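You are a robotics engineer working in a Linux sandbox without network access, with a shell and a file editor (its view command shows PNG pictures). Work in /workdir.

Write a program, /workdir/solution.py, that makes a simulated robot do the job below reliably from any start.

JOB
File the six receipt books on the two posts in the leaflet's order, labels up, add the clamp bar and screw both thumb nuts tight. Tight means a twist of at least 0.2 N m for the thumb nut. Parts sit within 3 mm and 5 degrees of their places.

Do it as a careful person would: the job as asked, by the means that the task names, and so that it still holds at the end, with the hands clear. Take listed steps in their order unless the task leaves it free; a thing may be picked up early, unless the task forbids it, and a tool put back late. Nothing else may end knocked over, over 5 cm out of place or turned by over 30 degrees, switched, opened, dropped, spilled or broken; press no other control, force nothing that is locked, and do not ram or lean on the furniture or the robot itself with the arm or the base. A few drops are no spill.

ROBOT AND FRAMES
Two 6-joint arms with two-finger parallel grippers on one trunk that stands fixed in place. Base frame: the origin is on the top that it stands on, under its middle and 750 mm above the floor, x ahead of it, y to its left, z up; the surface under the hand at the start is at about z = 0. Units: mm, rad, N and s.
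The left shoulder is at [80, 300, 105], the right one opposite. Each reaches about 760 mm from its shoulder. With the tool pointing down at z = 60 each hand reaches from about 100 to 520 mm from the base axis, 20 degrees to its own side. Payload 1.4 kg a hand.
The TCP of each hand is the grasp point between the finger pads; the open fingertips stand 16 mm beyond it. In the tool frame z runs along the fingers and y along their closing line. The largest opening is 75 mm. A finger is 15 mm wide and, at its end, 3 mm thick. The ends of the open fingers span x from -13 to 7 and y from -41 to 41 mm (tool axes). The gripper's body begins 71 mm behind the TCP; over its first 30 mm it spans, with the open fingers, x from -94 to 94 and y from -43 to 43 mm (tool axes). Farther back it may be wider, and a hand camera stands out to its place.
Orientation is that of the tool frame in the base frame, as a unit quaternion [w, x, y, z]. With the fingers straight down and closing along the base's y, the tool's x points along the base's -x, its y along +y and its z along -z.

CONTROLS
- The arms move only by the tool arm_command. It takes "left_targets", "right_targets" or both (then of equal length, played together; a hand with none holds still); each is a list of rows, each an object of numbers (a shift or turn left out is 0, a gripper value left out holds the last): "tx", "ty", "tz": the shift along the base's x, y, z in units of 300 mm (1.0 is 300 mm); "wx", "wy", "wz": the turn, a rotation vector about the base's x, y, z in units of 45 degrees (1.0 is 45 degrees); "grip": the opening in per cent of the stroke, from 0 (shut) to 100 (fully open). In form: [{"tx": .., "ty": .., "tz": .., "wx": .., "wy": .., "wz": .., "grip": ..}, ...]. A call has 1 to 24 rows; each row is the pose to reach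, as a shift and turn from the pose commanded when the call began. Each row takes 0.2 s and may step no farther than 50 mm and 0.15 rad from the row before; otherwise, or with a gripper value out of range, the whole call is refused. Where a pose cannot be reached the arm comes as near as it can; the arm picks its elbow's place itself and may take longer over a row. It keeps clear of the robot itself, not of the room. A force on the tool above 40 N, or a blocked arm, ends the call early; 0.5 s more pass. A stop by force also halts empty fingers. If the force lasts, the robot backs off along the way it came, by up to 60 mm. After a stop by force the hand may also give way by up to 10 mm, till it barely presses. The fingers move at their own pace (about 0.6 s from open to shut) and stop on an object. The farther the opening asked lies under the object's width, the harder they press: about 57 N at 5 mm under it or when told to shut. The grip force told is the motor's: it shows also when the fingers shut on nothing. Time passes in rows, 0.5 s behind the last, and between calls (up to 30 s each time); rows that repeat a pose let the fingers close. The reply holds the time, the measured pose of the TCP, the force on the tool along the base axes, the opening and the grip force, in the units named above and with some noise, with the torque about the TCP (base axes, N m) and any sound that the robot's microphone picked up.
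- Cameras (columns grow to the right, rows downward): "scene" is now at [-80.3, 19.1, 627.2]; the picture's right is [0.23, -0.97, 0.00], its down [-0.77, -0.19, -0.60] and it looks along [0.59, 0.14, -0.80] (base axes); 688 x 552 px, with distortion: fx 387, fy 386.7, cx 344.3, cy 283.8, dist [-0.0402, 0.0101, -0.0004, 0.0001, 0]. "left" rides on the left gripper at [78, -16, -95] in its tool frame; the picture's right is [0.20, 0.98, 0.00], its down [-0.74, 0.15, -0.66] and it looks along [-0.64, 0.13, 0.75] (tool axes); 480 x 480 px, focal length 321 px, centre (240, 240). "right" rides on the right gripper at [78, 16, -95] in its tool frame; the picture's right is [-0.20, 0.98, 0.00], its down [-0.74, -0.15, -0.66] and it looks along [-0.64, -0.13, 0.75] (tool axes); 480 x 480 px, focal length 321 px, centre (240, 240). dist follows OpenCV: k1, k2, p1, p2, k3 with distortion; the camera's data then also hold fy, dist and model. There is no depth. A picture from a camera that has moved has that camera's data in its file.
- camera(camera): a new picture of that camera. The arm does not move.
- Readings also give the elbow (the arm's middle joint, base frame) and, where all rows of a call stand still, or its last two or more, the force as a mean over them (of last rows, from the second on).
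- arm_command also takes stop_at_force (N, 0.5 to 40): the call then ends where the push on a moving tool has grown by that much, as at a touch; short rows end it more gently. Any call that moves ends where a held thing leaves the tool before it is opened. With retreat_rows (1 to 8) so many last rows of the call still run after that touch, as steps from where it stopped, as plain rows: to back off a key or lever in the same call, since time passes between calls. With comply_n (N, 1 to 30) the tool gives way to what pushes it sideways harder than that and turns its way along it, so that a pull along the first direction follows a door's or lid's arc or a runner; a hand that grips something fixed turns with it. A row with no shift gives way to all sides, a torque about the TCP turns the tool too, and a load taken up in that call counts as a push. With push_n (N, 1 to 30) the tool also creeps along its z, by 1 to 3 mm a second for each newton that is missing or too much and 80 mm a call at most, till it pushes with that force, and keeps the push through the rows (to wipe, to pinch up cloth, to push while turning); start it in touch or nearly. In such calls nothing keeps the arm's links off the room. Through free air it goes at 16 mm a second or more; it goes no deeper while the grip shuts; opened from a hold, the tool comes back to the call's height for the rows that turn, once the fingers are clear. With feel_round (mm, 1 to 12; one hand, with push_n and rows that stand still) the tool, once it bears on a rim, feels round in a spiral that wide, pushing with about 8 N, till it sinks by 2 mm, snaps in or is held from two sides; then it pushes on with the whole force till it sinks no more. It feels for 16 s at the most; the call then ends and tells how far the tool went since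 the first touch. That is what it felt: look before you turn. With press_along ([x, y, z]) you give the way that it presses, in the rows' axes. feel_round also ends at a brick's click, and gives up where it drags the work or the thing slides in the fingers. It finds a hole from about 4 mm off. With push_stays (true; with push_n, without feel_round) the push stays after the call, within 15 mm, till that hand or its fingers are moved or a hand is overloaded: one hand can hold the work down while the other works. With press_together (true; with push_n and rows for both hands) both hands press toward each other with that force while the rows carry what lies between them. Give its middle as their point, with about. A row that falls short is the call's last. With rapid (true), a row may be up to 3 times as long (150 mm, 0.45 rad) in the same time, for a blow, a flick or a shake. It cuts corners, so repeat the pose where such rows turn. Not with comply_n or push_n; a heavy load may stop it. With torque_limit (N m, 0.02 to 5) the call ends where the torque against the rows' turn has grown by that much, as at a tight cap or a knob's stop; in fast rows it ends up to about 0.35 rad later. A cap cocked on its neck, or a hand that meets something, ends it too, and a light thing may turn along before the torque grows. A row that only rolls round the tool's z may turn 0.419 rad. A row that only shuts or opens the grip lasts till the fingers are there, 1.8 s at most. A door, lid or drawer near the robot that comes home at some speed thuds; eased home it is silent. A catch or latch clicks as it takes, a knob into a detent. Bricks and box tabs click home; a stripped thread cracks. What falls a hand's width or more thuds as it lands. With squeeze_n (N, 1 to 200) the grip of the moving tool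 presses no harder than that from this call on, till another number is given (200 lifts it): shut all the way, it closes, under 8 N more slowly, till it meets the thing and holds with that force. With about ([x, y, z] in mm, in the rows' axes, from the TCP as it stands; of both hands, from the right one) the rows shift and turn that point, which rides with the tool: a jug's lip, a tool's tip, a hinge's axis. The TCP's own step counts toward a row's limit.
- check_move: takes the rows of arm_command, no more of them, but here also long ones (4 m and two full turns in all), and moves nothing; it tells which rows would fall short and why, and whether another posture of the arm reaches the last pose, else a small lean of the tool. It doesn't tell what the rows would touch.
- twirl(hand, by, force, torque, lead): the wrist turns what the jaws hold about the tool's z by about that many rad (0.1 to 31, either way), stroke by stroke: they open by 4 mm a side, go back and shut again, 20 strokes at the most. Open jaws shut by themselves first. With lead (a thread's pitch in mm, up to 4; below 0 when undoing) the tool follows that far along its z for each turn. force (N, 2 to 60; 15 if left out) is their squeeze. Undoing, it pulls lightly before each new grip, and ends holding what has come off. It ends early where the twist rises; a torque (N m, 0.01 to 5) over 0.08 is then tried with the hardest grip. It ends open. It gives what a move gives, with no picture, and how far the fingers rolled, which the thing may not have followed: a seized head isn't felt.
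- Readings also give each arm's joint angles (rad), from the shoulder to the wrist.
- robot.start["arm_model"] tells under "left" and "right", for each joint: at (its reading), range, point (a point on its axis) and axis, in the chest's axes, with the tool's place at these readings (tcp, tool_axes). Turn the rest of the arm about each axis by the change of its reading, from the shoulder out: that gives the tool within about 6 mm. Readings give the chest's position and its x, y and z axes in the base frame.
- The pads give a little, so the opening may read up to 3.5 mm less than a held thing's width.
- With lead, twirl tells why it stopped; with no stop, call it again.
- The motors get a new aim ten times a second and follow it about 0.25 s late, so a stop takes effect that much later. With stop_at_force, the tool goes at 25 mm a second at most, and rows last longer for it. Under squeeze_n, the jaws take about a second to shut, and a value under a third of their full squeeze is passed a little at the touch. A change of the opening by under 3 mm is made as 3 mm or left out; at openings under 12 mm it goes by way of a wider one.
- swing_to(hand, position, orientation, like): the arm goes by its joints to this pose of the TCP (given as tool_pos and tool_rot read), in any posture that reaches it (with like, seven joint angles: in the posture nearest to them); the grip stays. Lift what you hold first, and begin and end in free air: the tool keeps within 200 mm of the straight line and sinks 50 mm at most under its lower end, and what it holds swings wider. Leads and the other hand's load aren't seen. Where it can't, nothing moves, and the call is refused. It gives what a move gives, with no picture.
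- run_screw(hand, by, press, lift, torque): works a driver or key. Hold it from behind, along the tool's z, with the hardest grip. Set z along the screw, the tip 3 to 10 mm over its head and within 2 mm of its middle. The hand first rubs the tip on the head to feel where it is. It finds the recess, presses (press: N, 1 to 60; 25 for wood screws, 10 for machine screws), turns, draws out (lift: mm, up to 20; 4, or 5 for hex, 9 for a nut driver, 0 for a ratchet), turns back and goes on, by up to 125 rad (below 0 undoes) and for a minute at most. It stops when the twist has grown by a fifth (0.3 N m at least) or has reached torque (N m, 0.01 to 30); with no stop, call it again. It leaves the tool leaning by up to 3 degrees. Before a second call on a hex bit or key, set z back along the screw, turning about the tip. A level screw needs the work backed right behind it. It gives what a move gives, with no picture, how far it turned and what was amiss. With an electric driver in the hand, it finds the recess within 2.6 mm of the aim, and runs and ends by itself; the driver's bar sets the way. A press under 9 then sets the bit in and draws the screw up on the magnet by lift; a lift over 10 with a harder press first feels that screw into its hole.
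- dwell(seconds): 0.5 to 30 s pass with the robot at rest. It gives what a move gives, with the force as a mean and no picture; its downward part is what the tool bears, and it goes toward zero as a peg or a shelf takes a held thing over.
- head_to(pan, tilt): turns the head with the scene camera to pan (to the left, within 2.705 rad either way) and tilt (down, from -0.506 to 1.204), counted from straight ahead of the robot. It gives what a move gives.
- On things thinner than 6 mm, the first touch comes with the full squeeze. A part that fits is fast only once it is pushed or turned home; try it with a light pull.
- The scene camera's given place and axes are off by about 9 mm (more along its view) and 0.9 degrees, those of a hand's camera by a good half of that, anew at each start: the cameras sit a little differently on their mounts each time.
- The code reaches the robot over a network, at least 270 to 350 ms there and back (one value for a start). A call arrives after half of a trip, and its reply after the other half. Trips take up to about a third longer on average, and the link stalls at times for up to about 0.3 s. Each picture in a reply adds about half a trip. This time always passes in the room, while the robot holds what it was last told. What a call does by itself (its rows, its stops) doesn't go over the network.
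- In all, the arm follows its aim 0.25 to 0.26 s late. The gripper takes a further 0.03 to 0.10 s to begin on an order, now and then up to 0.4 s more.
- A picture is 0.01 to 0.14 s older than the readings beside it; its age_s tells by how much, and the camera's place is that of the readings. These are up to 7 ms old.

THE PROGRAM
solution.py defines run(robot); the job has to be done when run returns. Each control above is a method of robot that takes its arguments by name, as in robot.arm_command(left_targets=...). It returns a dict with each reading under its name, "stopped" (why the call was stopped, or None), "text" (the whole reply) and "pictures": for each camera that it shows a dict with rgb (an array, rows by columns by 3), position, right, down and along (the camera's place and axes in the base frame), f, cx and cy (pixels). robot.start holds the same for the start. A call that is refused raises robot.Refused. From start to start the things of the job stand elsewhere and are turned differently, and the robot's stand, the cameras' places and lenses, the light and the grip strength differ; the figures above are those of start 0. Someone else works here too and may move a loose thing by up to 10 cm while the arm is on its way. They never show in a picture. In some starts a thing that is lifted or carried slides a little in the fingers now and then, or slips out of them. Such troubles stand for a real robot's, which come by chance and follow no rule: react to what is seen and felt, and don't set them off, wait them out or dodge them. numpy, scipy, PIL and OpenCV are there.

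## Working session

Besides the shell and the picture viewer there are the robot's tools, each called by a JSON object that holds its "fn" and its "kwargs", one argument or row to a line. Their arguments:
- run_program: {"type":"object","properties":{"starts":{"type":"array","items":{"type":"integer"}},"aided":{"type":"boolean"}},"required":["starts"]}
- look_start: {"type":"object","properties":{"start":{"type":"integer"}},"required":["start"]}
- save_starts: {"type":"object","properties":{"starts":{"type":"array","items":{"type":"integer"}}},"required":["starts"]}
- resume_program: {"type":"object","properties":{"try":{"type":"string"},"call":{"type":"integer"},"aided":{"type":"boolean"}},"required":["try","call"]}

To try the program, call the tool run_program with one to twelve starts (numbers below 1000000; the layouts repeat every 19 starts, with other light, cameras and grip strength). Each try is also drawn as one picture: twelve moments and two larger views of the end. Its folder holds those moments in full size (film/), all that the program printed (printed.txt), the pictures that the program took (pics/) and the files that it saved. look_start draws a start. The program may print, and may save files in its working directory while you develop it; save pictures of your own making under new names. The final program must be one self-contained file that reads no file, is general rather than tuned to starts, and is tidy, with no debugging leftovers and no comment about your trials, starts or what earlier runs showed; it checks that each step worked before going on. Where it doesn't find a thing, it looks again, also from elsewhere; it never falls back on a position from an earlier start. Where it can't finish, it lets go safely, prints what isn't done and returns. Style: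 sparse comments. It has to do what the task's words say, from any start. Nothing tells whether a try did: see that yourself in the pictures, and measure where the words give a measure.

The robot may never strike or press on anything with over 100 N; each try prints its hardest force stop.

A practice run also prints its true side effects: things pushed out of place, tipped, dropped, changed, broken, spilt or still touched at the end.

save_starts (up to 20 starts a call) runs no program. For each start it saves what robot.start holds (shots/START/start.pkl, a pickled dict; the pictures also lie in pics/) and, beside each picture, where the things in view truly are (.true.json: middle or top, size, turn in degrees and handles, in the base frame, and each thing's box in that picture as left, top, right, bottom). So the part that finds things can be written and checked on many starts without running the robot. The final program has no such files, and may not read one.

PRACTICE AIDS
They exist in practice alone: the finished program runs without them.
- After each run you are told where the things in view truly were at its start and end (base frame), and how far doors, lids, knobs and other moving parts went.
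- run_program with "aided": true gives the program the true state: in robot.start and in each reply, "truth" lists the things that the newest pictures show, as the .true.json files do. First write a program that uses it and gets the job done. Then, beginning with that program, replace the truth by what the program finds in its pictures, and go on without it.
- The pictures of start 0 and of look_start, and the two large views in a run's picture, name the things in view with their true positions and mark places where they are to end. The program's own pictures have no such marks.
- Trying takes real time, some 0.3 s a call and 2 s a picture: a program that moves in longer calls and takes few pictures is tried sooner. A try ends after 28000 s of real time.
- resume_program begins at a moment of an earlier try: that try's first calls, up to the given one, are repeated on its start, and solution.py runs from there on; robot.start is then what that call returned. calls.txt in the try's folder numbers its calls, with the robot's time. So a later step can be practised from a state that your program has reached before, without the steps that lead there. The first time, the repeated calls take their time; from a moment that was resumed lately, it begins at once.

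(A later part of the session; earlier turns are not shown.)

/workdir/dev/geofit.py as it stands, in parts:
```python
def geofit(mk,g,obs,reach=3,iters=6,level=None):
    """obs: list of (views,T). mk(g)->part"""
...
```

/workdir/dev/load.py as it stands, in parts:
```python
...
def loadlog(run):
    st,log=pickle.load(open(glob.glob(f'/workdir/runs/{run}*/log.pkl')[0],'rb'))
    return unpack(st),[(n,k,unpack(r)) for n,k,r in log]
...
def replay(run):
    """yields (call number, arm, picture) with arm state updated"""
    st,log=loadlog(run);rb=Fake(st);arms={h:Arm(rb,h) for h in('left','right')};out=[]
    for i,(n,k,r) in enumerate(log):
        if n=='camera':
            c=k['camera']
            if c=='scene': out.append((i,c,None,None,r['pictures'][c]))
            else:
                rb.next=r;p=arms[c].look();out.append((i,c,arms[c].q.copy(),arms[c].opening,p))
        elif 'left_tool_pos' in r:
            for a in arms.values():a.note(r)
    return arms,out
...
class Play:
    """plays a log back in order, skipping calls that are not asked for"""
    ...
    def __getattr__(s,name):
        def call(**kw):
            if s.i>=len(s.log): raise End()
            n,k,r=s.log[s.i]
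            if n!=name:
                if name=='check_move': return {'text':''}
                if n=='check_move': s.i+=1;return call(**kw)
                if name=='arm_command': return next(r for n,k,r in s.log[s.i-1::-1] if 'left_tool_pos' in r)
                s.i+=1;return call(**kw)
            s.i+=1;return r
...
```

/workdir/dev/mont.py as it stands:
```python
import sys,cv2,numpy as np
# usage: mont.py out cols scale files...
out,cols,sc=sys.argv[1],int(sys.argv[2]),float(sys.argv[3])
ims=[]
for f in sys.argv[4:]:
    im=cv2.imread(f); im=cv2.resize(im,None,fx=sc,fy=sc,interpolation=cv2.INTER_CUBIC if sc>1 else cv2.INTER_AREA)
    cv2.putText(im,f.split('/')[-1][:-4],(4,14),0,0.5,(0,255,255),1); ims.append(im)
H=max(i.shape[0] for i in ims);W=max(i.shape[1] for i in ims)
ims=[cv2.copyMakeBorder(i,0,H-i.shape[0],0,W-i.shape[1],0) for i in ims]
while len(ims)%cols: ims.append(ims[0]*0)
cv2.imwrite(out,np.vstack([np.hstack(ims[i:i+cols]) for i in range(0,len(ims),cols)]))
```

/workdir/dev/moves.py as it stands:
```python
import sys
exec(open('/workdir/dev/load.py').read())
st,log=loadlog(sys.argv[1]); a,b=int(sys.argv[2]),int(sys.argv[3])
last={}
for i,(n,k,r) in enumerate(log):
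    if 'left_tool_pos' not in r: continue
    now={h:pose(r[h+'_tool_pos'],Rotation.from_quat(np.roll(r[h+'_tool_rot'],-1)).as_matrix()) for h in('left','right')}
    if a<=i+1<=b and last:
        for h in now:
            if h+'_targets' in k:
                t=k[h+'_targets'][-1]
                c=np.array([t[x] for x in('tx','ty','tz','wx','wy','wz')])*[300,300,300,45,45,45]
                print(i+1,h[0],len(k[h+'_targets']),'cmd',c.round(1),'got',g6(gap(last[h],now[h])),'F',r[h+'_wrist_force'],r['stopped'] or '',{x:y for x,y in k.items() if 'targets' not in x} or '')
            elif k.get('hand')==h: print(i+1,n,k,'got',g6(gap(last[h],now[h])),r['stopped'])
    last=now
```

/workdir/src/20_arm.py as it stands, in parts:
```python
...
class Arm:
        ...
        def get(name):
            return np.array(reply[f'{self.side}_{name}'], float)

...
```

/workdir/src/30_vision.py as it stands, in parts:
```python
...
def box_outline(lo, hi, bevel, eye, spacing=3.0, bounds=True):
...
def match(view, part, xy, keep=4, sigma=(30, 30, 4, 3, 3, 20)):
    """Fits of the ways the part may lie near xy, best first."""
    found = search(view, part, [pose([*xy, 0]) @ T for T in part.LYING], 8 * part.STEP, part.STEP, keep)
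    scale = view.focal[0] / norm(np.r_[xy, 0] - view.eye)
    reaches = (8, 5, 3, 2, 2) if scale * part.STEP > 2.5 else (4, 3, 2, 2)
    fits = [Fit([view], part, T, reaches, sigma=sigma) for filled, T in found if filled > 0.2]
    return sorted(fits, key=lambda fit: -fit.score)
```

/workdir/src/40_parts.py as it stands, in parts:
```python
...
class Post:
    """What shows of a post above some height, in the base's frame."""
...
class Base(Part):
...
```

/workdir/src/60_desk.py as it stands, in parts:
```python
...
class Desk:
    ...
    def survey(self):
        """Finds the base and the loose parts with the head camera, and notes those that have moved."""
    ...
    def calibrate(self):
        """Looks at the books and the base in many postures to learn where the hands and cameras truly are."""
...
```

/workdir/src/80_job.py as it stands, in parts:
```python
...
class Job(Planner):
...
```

{"fn": "run_program", "kwargs": {
  "starts": [38,28],
  "aided": true
}}

```text
start 38: the program ran to its end; ended at 178 s after 80 calls; force stops 0; side effects: none; picture: runs/015_start38/film.png
truly, at the start (base frame, mm): post file base middle [280.0, 114.0, 51.0], turned -8.0 degrees; january receipt book middle [274.0, -149.0, 14.0], turned -95.0 degrees; february receipt book middle [367.0, 340.0, 14.0], turned -94.0 degrees; march receipt book middle [175.0, 306.0, 14.0], turned 102.0 degrees; april receipt book middle [190.0, -138.0, 14.0], turned -98.0 degrees; may receipt book middle [283.0, 343.0, 14.0], turned -89.0 degrees; june receipt book middle [357.0, -159.0, 14.0], turned -99.0 degrees; clamp bar middle [452.0, 255.0, 17.0], turned -69.0 degrees; thumb nut middle [337.0, -266.0, 10.0], turned -176.0 degrees; thumb nut middle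 [435.0, -197.0, 16.0], turned -151.0 degrees; left receipt board middle [301.0, 343.0, 4.0], turned -92.0 degrees; ballpoint pen middle [271.0, -320.0, 4.0], turned -172.0 degrees; right receipt board middle [292.0, -151.0, 4.0], turned -97.0 degrees; tape roll middle [655.0, 385.0, 24.0], turned 180.0 degrees; file cover middle [519.0, -591.0, 44.0], turned to -0.0 degrees (shut 0.0, open 178.0); lever arch file middle [520.0, -590.0, 23.0], turned 138.0 degrees
truly, at the end (base frame, mm): post file base middle [280.0, 114.0, 51.0], turned -8.0 degrees; january receipt book middle [280.0, 112.0, 22.0], turned -8.0 degrees; february receipt book middle [366.0, 339.0, 14.0], turned -95.0 degrees; march receipt book middle [175.0, 306.0, 14.0], turned 102.0 degrees; april receipt book middle [190.0, -138.0, 14.0], turned -98.0 degrees; may receipt book middle [283.0, 343.0, 14.0], turned -89.0 degrees; june receipt book middle [357.0, -159.0, 14.0], turned -99.0 degrees; clamp bar middle [452.0, 255.0, 17.0], turned -69.0 degrees; thumb nut middle [337.0, -266.0, 10.0], turned -176.0 degrees; thumb nut middle [435.0, -197.0, 16.0], turned -151.0 degrees; left receipt board middle [301.0, 343.0, 4.0], turned -92.0 degrees; ballpoint pen middle [271.0, -320.0, 4.0], turned -172.0 degrees; tape roll middle [655.0, 385.0, 24.0], turned 180.0 degrees; file cover middle [426.0, -666.0, 119.0], turned to -0.0 degrees (shut 0.0, open 178.0); lever arch file middle [425.0, -665.0, 83.0], turned -144.0 degrees; receipt file leaflet middle [683.0, 111.0, 133.0], turned -90.0 degrees
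truly, parts that move: file cover turns from 0 (shut) to 178 (open) degrees: -0 at the start, -0 to -0 on the way, -0 at the end; file cover turns from 0 (shut) to 178 (open) degrees: -0 at the start, -0 to -0 on the way, -0 at the end; file cover turns from 0 (shut) to 178 (open) degrees: -0 at the start, -0 to -0 on the way, -0 at the end
CHECKPOINT 42 cal
January book left 2.5 [-5.47  0.   19.37] [ 0.34  0.   -0.94] spot False 0.2
   refit January book 0.96 243 [ 4.2  2.2 10.6 -0.4  1.2  0.3]
   refit January book 0.96 239 [ 1.  -0.2 -0.8 -0.1  0.2  0.1]
   at grasp [-0.6 -0.1  0.6 -0.2 -0.2  0. ]
   opening 47.7
   hold 0.9 198 [-2.   0.1 -0.4 -0.9 -0.3  0.6] 47.7
   shift [10.07 69.27 -0.01]
   hold 0.89 200 [ 1.  -0.4  2.5  1.9  1.1 -0.8] 47.4
   base 0.73 190 [ 1.6  0.3  0.8 -0.3  0.1  0.3] [0.58 0.4  0.57]
   above [  0.6  -0.2 107.1   0.1  -0.2  -0. ]
   in [ 0.6 -0.6 96.7 -0.1 -0.   0. ] [-4.6  3.  -4. ]
   hold 0.86 199 [-0.1 -0.  -0.   0.  -0.1  0. ] 47.4
   through [-0.3 -0.2 77.  -0.2 -0.2  0.1] [-0.3 -1.4 -0.1] [(0.75, 12), (1.0, 13)]
   down 23.0 [ 0.7 -1.6 24.2 -0.5 -0.4 -0.1] [-0.3  0.1  3.2]
   seated 0.94 [-3.1 -1.1  4.6 -1.2 -2.5 -0.4]
CHECKPOINT 69 January book
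February book left 1.2 [ 0.  0. 19.] [ 0.  0. -1.] spot False 0.2
   refit February book 0.93 220 [ 0.9  0.6  1.3  1.7 -0.5  0.3]
   refit February book 0.94 226 [ 0.7 -1.9 -0.7 -0.2  0.4 -0.2]
   at grasp [ 1.1 -0.   0.4  0.2 -0.1  0.1]
   opening 47.7
   hold 0.11 188 [ 1.1 -0.7 -3.  -4.6  3.1  2.2] 48.6
Traceback (most recent call last):
  File "solution.py", line 1514, in run
    job.file(part); checkpoint(job, part.name)
    ~~~~~~~~^^^^^^
  File "solution.py", line 1467, in file
    arm, view = self.fetch(part)
                ~~~~~~~~~~^^^^^^
  File "solution.py", line 1461, in fetch
    view = self.pick(part, plan)
  File "solution.py", line 1333, in pick
    return self.check_hold(arm, part)
           ~~~~~~~~~~~~~~~^^^^^^^^^^^
  File "solution.py", line 1342, in check_hold
    raise Failed('it slipped')
<run_path>.Failed: it slipped

start 28: the program ran to its end; ended at 214 s after 100 calls; force stops 0; side effects: none; picture: runs/015_start28/film.png
truly, at the start (base frame, mm): post file base middle [318.0, 107.0, 51.0], turned -3.0 degrees; january receipt book middle [310.0, -156.0, 14.0], turned -79.0 degrees; february receipt book middle [355.0, 367.0, 14.0], turned 101.0 degrees; march receipt book middle [160.0, 254.0, 14.0], turned -88.0 degrees; april receipt book middle [226.0, -169.0, 14.0], turned -82.0 degrees; may receipt book middle [237.0, 317.0, 14.0], turned 95.0 degrees; june receipt book middle [392.0, -144.0, 14.0], turned -83.0 degrees; clamp bar middle [440.0, 350.0, 18.0], turned -90.0 degrees; thumb nut middle [445.0, -275.0, 8.0], turned 33.0 degrees; thumb nut middle [463.0, -97.0, 16.0], turned 84.0 degrees; left receipt board middle [310.0, 350.0, 4.0], turned -90.0 degrees; ballpoint pen middle [271.0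, -320.0, 4.0], turned -172.0 degrees; right receipt board middle [327.0, -154.0, 4.0], turned -81.0 degrees; tape roll middle [655.0, 385.0, 24.0], turned 180.0 degrees; receipt file leaflet middle [633.0, 108.0, 133.0], turned -88.0 degrees; file cover middle [519.0, -591.0, 44.0], turned to -0.0 degrees (shut 0.0, open 178.0)
truly, at the end (base frame, mm): post file base middle [318.0, 107.0, 51.0], turned -3.0 degrees; january receipt book middle [318.0, 105.0, 22.0], turned -3.0 degrees; february receipt book middle [318.0, 104.0, 34.0], turned -3.0 degrees; march receipt book middle [160.0, 254.0, 14.0], turned -88.0 degrees; april receipt book middle [226.0, -169.0, 14.0], turned -82.0 degrees; may receipt book middle [237.0, 317.0, 14.0], turned 95.0 degrees; june receipt book middle [392.0, -144.0, 14.0], turned -83.0 degrees; clamp bar middle [440.0, 350.0, 18.0], turned -90.0 degrees; thumb nut middle [445.0, -275.0, 8.0], turned 33.0 degrees; thumb nut middle [463.0, -97.0, 16.0], turned 84.0 degrees; left receipt board middle [310.0, 350.0, 4.0], turned -90.0 degrees; ballpoint pen middle [271.0, -320.0, 4.0], turned -172.0 degrees; file cover middle [426.0, -666.0, 119.0], turned to -0.0 degrees (shut 0.0, open 178.0); lever arch file middle [425.0, -665.0, 83.0], turned -144.0 degrees; file cover middle [519.0, -591.0, 44.0], turned to -0.0 degrees (shut 0.0, open 178.0); lever arch file middle [520.0, -590.0, 23.0], turned 138.0 degrees
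truly, parts that move: file cover turns from 0 (shut) to 178 (open) degrees: -0 at the start, -0 to -0 on the way, -0 at the end; file cover turns from 0 (shut) to 178 (open) degrees: -0 at the start, -0 to -0 on the way, -0 at the end; file cover turns from 0 (shut) to 178 (open) degrees: -0 at the start, -0 to -0 on the way, -0 at the end
CHECKPOINT 42 cal
January book left 2.9 [-5.47  0.   19.37] [ 0.34  0.   -0.94] spot False 0.2
   refit January book 0.91 243 [ 3.7  0.2  7.3 -0.5  0.1 -0. ]
   refit January book 0.93 243 [-0.4 -0.1  0.1 -0.2 -0.  -0. ]
   at grasp [ 1.3  0.2  0.4 -0.2 -0.3  0.1]
   opening 47.7
   hold 0.92 201 [-1.8  0.1 -1.6 -0.1 -0.5  0.1] 47.7
   shift [ -3.32 -69.92   0.05]
   hold 0.9 200 [ 0. -0. -0.  0.  0.  0.] 47.7
   base 0.81 210 [ 2.4  1.7  0.5 -0.2 -0.2 -0. ] [0.32 0.27 0.35]
   above [ -0.2  -0.2 106.9  -0.2   0.1  -0. ]
   in [-0.4 -0.6 99.6 -0.3 -0.1  0.1] [-2.6  2.2 -0.5]
   hold 0.81 200 [ 0.  -0.  -0.1 -0.   0.1 -0. ] 47.7
   through [-1.1 -0.5 74.5 -0.1  0.3  0. ] [-1.8  0.8  0.3] [(0.92, 11), (0.76, 17)]
   down 27.0 [-0.9  0.  27.6  0.1  0.4  0.2] [-0.7 -1.   1.6]
   seated 0.88 [-1.6 -0.4  2.6  3.  -0.8  0.1]
CHECKPOINT 69 January book
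February book left 1.5 [-2.78  0.   19.42] [ 0.17  0.   -0.98] spot False 0.2
   refit February book 0.96 232 [-0.7  0.3  0.9 -0.7  0.1  0.2]
   refit February book 0.96 240 [ 0.1  0.1 -0.5  0.3  0.2 -0.1]
   at grasp [ 0.8 -0.3  1.1  0.1 -0.1  0. ]
   opening 47.6
   hold 0.91 202 [ 0.4  0.1 -0.7  0.1 -0.3  0. ] 47.6
   shift [ 25.2  -48.89   0.  ]
   hold 0.89 202 [ 0.1  0.  -0.1 -0.  -0.  -0. ] 47.6
   base 0.86 171 [-2.1 -1.4  1.9 -0.1  0.3  0.1] [0.19 0.21 0.34]
   above [  0.2  -0.4 107.5   0.2   0.    0.1]
   in [-0.9  0.8 96.   0.1  0.1  0.1] [-0.6 -0.5 -0.7]
   hold 0.89 203 [ 0.  -0.  -0.1  0.1  0.  -0.1] 47.6
   through [-0.2  0.1 76.7 -0.2 -0.2 -0. ] [ 0.  -0.4 -0.6] [(0.8, 15), (0.87, 15)]
   down 28.0 [ 0.5  0.  28.5 -0.2 -0.2 -0. ] [ 0.4 -1.   1.4]
   seated 1.0 [ 0.2 -0.9  2.5  0.6  0.9 -0.1]
CHECKPOINT 91 February book
March book left 6.4 [12.  0. 19.] [ 0.  0. -1.] spot False 0.1
   refit March book 0.97 217 [ 1.5  0.2 -0.9  3.  -0.7  0.7]
Traceback (most recent call last):
  File "solution.py", line 1514, in run
    job.file(part); checkpoint(job, part.name)
    ~~~~~~~~^^^^^^
  File "solution.py", line 1467, in file
    arm, view = self.fetch(part)
                ~~~~~~~~~~^^^^^^
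  File "solution.py", line 1461, in fetch
    view = self.pick(part, plan)
  File "solution.py", line 1320, in pick
    arm.glide(tool(30), 20)
    ~~~~~~~~~^^^^^^^^^^^^^^
  File "solution.py", line 258, in glide
    raise Failed(stopped)
<run_path>.Failed: out of reach
```

```bash
cd /workdir && cat > /tmp/a.py <<'E'
exec(open('/workdir/dev/load.py').read())
st,log=loadlog('015_start38')
for n,k,r in log[-4:]:
    if n=='arm_command': print({a:b for a,b in k.items() if 'targets' not in a}, r['text'].replace('\n',' | ')[:700] if 1 else '', r['text'][-200:].replace('\n',' | '),'\n')
st,log=loadlog('015_start28')
for n,k,r in log[-6:]:
    print(n, r.get('left_tool_pos'), r.get('left_joint angles'), r['text'][-300:].replace('\n',' | '),'\n')
E
python3 /tmp/a.py; cd runs; python3 ../dev/mont.py ../pics/a.png 4 0.7 $(ls 015_start38/pics/*_left.png | tail -3) $(ls 015_start28/pics/*_left.png | tail -1)
```

```text
{} time: 173.4 | left_tool_pos: [369.6, 339.3, 28.8] | left_tool_rot: [-0.007, 0.739, 0.673, 0.023] | left_wrist_force: [-0.6, -0.4, 0.0] | left_ft_torque: [0.01, 0.03, 0.02] | left_opening: 64.0 | left_grasp_force: 0.0 | left_joint angles: [0.037, 0.182, 0.0, 2.028, 0.909, 1.614, -1.627] | left_elbow: [128.1, 296.9, 365.0] | right_tool_pos: [138.3, -511.0, 149.6] | right_tool_rot: [0.039, 0.577, 0.816, 0.007] | right_wrist_force: [1.1, -1.0, 0.5] | right_ft_torque: [0.01, 0.0, -0.05] | right_opening: 74.9 | right_grasp_force: 0.1 | right_joint angles: [-1.253, -0.058, 0.0, 1.777, 1.368, 1.515, -0.021] | right_elbow: [61.1, -304.0, 368.9] | left joints allow a turn about the tool's z of: [0.349 4.0, 368.9] | left joints allow a turn about the tool's z of: [0.349, -3.84] | chest position: [-0.0, 0.0, 105.0] | chest axes: [[1.0, 0.0, 0.0], [0.0, 1.0, 0.0], [0.0, 0.0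, 1.0]] | head pan, tilt: [0.0, 1.0] 

{'squeeze_n': 40.0} time: 175.4 | left_tool_pos: [370.9, 339.5, 28.7] | left_tool_rot: [-0.007, 0.739, 0.673, 0.024] | left_wrist_force: [0.1, 0.2, 0.2] | left_mean force: [-1.48, 0.29, 0.04] | left_ft_torque: [-0.03, 0.0, 0.01] | left_opening: 47.7 | left_grasp_force: 33.4 | left_joint angles: [0.037, 0.183, 0.0, 2.025, 0.908, 1.614, -1.627] | left_elbow: [128.1, 296.9, 365.0] | right_tool_pos: [138.3, -511.0, 149.6] | right_tool_rot: [0.039, 0.577, 0.816, 0.007] | right_wrist_force: [0.2, 0.2, -0.2] | right_mean force: [0.18, -0.12, 0.22] | right_ft_torque: [0.03, 0.0, -0.05] | right_opening: 74.9 | right_grasp_force: 0.0 | right_joint angles: [-1.253, -0.058, 0.0, 1.777, 1.368, 1.515, -0.021] | right_elbow:  4.0, 368.9] | left joints allow a turn about the tool's z of: [0.349, -3.84] | chest position: [-0.0, 0.0, 105.0] | chest axes: [[1.0, 0.0, 0.0], [0.0, 1.0, 0.0], [0.0, 0.0, 1.0]] | head pan, tilt: [0.0, 1.0] 

{} time: 177.1 | left_tool_pos: [369.5, 338.9, 59.7] | left_tool_rot: [-0.01, 0.739, 0.673, 0.02] | left_wrist_force: [-0.6, 0.2, -2.2] | left_ft_torque: [-0.04, -0.03, -0.04] | left_opening: 48.6 | left_grasp_force: 0.0 | left_joint angles: [0.038, 0.148, 0.0, 1.936, 1.042, 1.614, -1.625] | left_elbow: [118.9, 297.9, 366.0] | right_tool_pos: [138.3, -511.0, 149.6] | right_tool_rot: [0.039, 0.577, 0.816, 0.007] | right_wrist_force: [1.0, -0.7, 0.2] | right_ft_torque: [0.01, 0.03, -0.05] | right_opening: 74.9 | right_grasp_force: 0.0 | right_joint angles: [-1.253, -0.059, 0.0, 1.777, 1.368, 1.515, -0.021] | right_elbow: [61.1, -304.0, 368.9] | left joints allow a turn about the tool's z of: [0.3 4.0, 368.9] | left joints allow a turn about the tool's z of: [0.349, -3.84] | chest position: [-0.0, 0.0, 105.0] | chest axes: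 [[1.0, 0.0, 0.0], [0.0, 1.0, 0.0], [0.0, 0.0, 1.0]] | head pan, tilt: [0.0, 1.0] 

check_move None None every row is in reach 

check_move None None every row is in reach 

check_move None None every row is in reach 

arm_command [164.5, 250.2, 97.1] [0.702, -0.501, 0.0, 2.309, 1.349, 1.555, -0.822] : 0.1 | right_joint angles: [-1.211, -0.045, 0.0, 1.766, 1.403, 1.562, 0.01] | right_elbow: [63.1, -306.9, 369.0] | left joints allow a turn about the tool's z of: [0.524, -2.618] | chest position: [0.1, 0.2, 105.0] | chest axes: [[1.0, 0.0, 0.0], [0.0, 1.0, 0.0], [0.0, 0.0, 1.0]] | head pan, tilt: [0.0, 0.998] 

camera None None taken 

arm_command [163.9, 245.7, 60.7] [0.766, -0.461, 0.0, 2.44, 1.19, 1.588, -0.752] ce: 0.1 | right_joint angles: [-1.211, -0.045, 0.0, 1.768, 1.403, 1.562, 0.01] | right_elbow: [63.1, -306.9, 369.0] | left joints allow a turn about the tool's z of: [0.0, -0.175] | chest position: [0.1, 0.2, 105.0] | chest axes: [[1.0, 0.0, 0.0], [0.0, 1.0, 0.0], [0.0, 0.0, 1.0]] | head pan, tilt: [0.0, 0.998] 
```

View /workdir/pics/a.png

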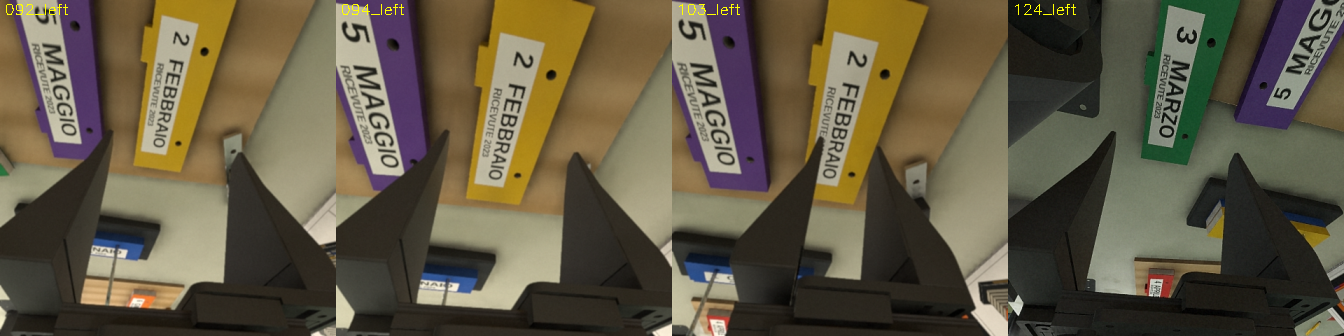

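```bash
cd /workdir && cat > /tmp/a.py <<'E'
exec(open('/workdir/dev/load.py').read())
st,log=loadlog('015_start28')
n,k,r=log[-1]
print([l for l in r['text'].split('\n') if not re.match('(left|right)_|chest|head',l)], r['stopped'], k)
print([ (k2 if n2=='check_move' else 0) and len(k2['left_targets']) for n2,k2,r2 in log[-8:]])
print(list(r.keys()))
E
python3 /tmp/a.py; python3 dev/moves.py 015_start28 96 100
```

```text
['time: 213.5', "left hand out of reach, approached as far as the arm can: row 3 (row 3: the arm would meet the robot's body; short by 3.0 mm and 0.0 rad)", "left joints allow a turn about the tool's z of: [0.0, -0.175]"] None {'left_targets': [{'tx': 0.00047027389627989655, 'ty': -0.003952973519498641, 'tz': -0.04431607479278185, 'wx': 0.02029327235059143, 'wy': -0.009054305120843615, 'wz': 0.002704514186745209}, {'tx': 0.0009328715223708172, 'ty': -0.00792687545587891, 'tz': -0.08856103139060717, 'wx': 0.04055049761465462, 'wy': -0.018092820541638646, 'wz': 0.005410972579772995}, {'tx': 0.001402440924022983, 'ty': -0.01193666384862998, 'tz': -0.13279044504961698, 'wx': 0.06076865890074962, 'wy': -0.02711437680333646, 'wz': 0.008117236527856116}]}
[24, 24, 24, 24, 24, 0, 0, 0]
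['stopped', 'text', 'time', 'left_tool_pos', 'left_tool_rot', 'left_wrist_force', 'left_ft_torque', 'left_opening', 'left_grasp_force', 'left_joint angles', 'left_elbow', 'left hand out of reach, approached as far as the arm can', 'right_tool_pos', 'right_tool_rot', 'right_wrist_force', 'right_ft_torque', 'right_opening', 'right_grasp_force', 'right_joint angles', 'right_elbow', "left joints allow a turn about the tool's z of", 'chest position', 'chest axes', 'head pan, tilt', 'truth', 'pictures']
98 l 15 cmd [-155.5  140.2  -35.7    4.3    8.1  -85.3] got [-154.3  139.9  -31.9    4.     8.5  -85. ] F [1.4, -1.2, 2.8]  
100 l 3 cmd [  0.4  -3.6 -39.8   2.7  -1.2   0.4] got [ -0.6  -4.5 -36.4   2.   -0.8   0.2] F [-0.2, 1.0, 1.7]  
```

```bash
cd /workdir && cat dev/geofit.py; cd runs; ls 015_start28/pics/*.png | tr '\n' ' ' | sed 's/015_start28.pics.//g'; python3 ../dev/mont.py ../pics/a.png 3 1.3 015_start28/pics/0{25,28}_left.png 015_start28/pics/054_right.png
```

```text
def geofit(mk,g,obs,reach=3,iters=6,level=None):
    """obs: list of (views,T). mk(g)->part"""
    g=np.array(g,float);n=len(g)
    for it in range(iters):
        b=mk(g);F=[(T,[(v,)+find_edges(v,b,T,reach) for v in vs]) for vs,T in obs];g0=g.copy()
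        def res(x):
            b=mk(x[:n]);r=[]
            for k,(T,fs) in enumerate(F):
                T1=moved(T,x[n+6*k:n+6+6*k])
                for v,E,e,nn,w in fs:
                    E1=b.outline(apply(inv(T),v.eye))
                    j=np.argmin(norm(E[:,None,:3]-E1[None,:,:3],axis=2)+5*norm(E[:,None,3:9]-E1[None,:,3:9],axis=2),1)
                    P=E1[j,:3]+E1[j,3:6]*((E[:,:3]-E1[j,:3])*E1[j,3:6]).sum(1)[:,None]
                    r.append(((v.project(apply(T1,P))-e)*nn).sum(1)*np.sqrt(w))
            r.append((x[:n]-g0)*.3);r.append(x[n:]*.01)
            return np.concatenate(r)
        s=least_squares(res,np.r_[g,np.zeros(6*len(F))],loss='cauchy',f_scale=.5,x_scale='jac',max_nfev=8,diff_step=None);g=s.x[:n]
        obs=[(vs,moved(T,s.x[n+6*k:n+6+6*k])) for k,(vs,T) in enumerate(obs)];print(g,np.median(abs(s.fun)))
    return g,obs
def zoom(v,part,T,r=60,S=4):
    im=draw(v,part,T,S=S);u,w=((v.project(T[:3,3])+.5)*S).astype(int);R=r*S
    return cv2.copyMakeBorder(im,R,R,R,R,0)[max(w,0):max(w,0)+2*R,max(u,0):max(u,0)+2*R]
000_left.png 000_right.png 000_scene.png 005_scene.png 007_left.png 010_left.png 013_left.png 015_left.png 018_left.png 020_left.png 023_left.png 025_left.png 028_left.png 034_right.png 036_right.png 039_right.png 041_right.png 044_right.png 046_right.png 049_right.png 051_right.png 054_right.png 061_left.png 063_left.png 072_left.png 076_left.png 084_left.png 089_left.png 091_left.png 093_left.png 102_left.png 106_left.png 111_left.png 115_left.png 124_left.png 
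```

View /workdir/pics/a.png

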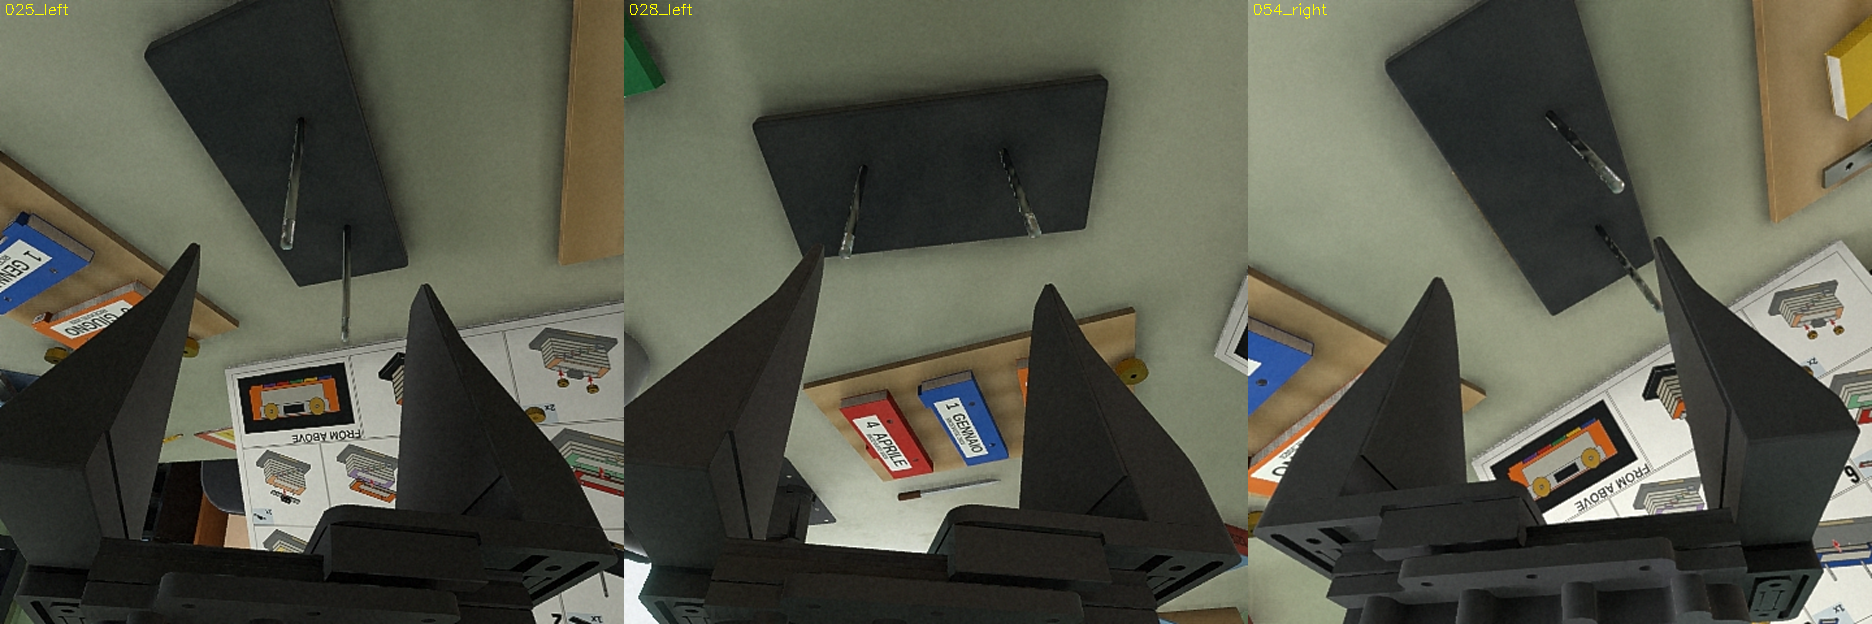

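```bash
cd /workdir && cat > /tmp/a.py <<'E'
exec(open('/workdir/dev/load.py').read())
exec(open('/workdir/dev/geofit.py').read())
obs=[]
for run in ('015_start28','015_start38','010_start23','010_start35'):
    j=Job(Play(run)); S=[]
    old=sighting
    def sighting(arm,q,part,view,fit):
        if part is j.base: S.append((view,fit.T,fit.score))
        return old(arm,q,part,view,fit)
    j.survey();j.calibrate(); sighting=old
    S=S[len(S)//2:]
    obs+=[([v],T) for v,T,s in S if s>.7][-5:]
print(len(obs))
class B(Base):
    def __init__(s,g): Base.__init__(s); s.g=g
    def outline(s,eye):
        global POST_RADIUS,POST_Y
        hx,hy,z0,z1,bv,py,pr=s.g
        POST_RADIUS,POST_Y=pr,py
        return np.vstack([box_outline([-hx,-hy,z0],[hx,hy,z1],bv,eye,4)]+[Post(x,20).outline(eye) for x in(-40,40)])
g,obs=geofit(B,[95,45,0,15,2,14,2.3],obs,2,4)
print([round(T[2,3],1) for v,T in obs])
E
python3 /tmp/a.py
```

```text
12
[95.1  44.87  1.08 14.61  2.38 14.02  2.16] 0.1756627665047756
[94.55 44.46  2.54 16.4   2.38 14.2   2.12] 0.1551070237746019
[94.65 44.49  2.49 16.15  2.25 14.22  2.11] 0.14692372303803936
[94.65 44.49  2.51 16.15  2.24 14.24  2.11] 0.14970952380213626
[np.float64(-0.0), np.float64(0.2), np.float64(-0.0), np.float64(-0.2), np.float64(1.0), np.float64(4.6), np.float64(1.7), np.float64(3.1), np.float64(-4.5), np.float64(1.3), np.float64(-0.5), np.float64(0.6)]
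```

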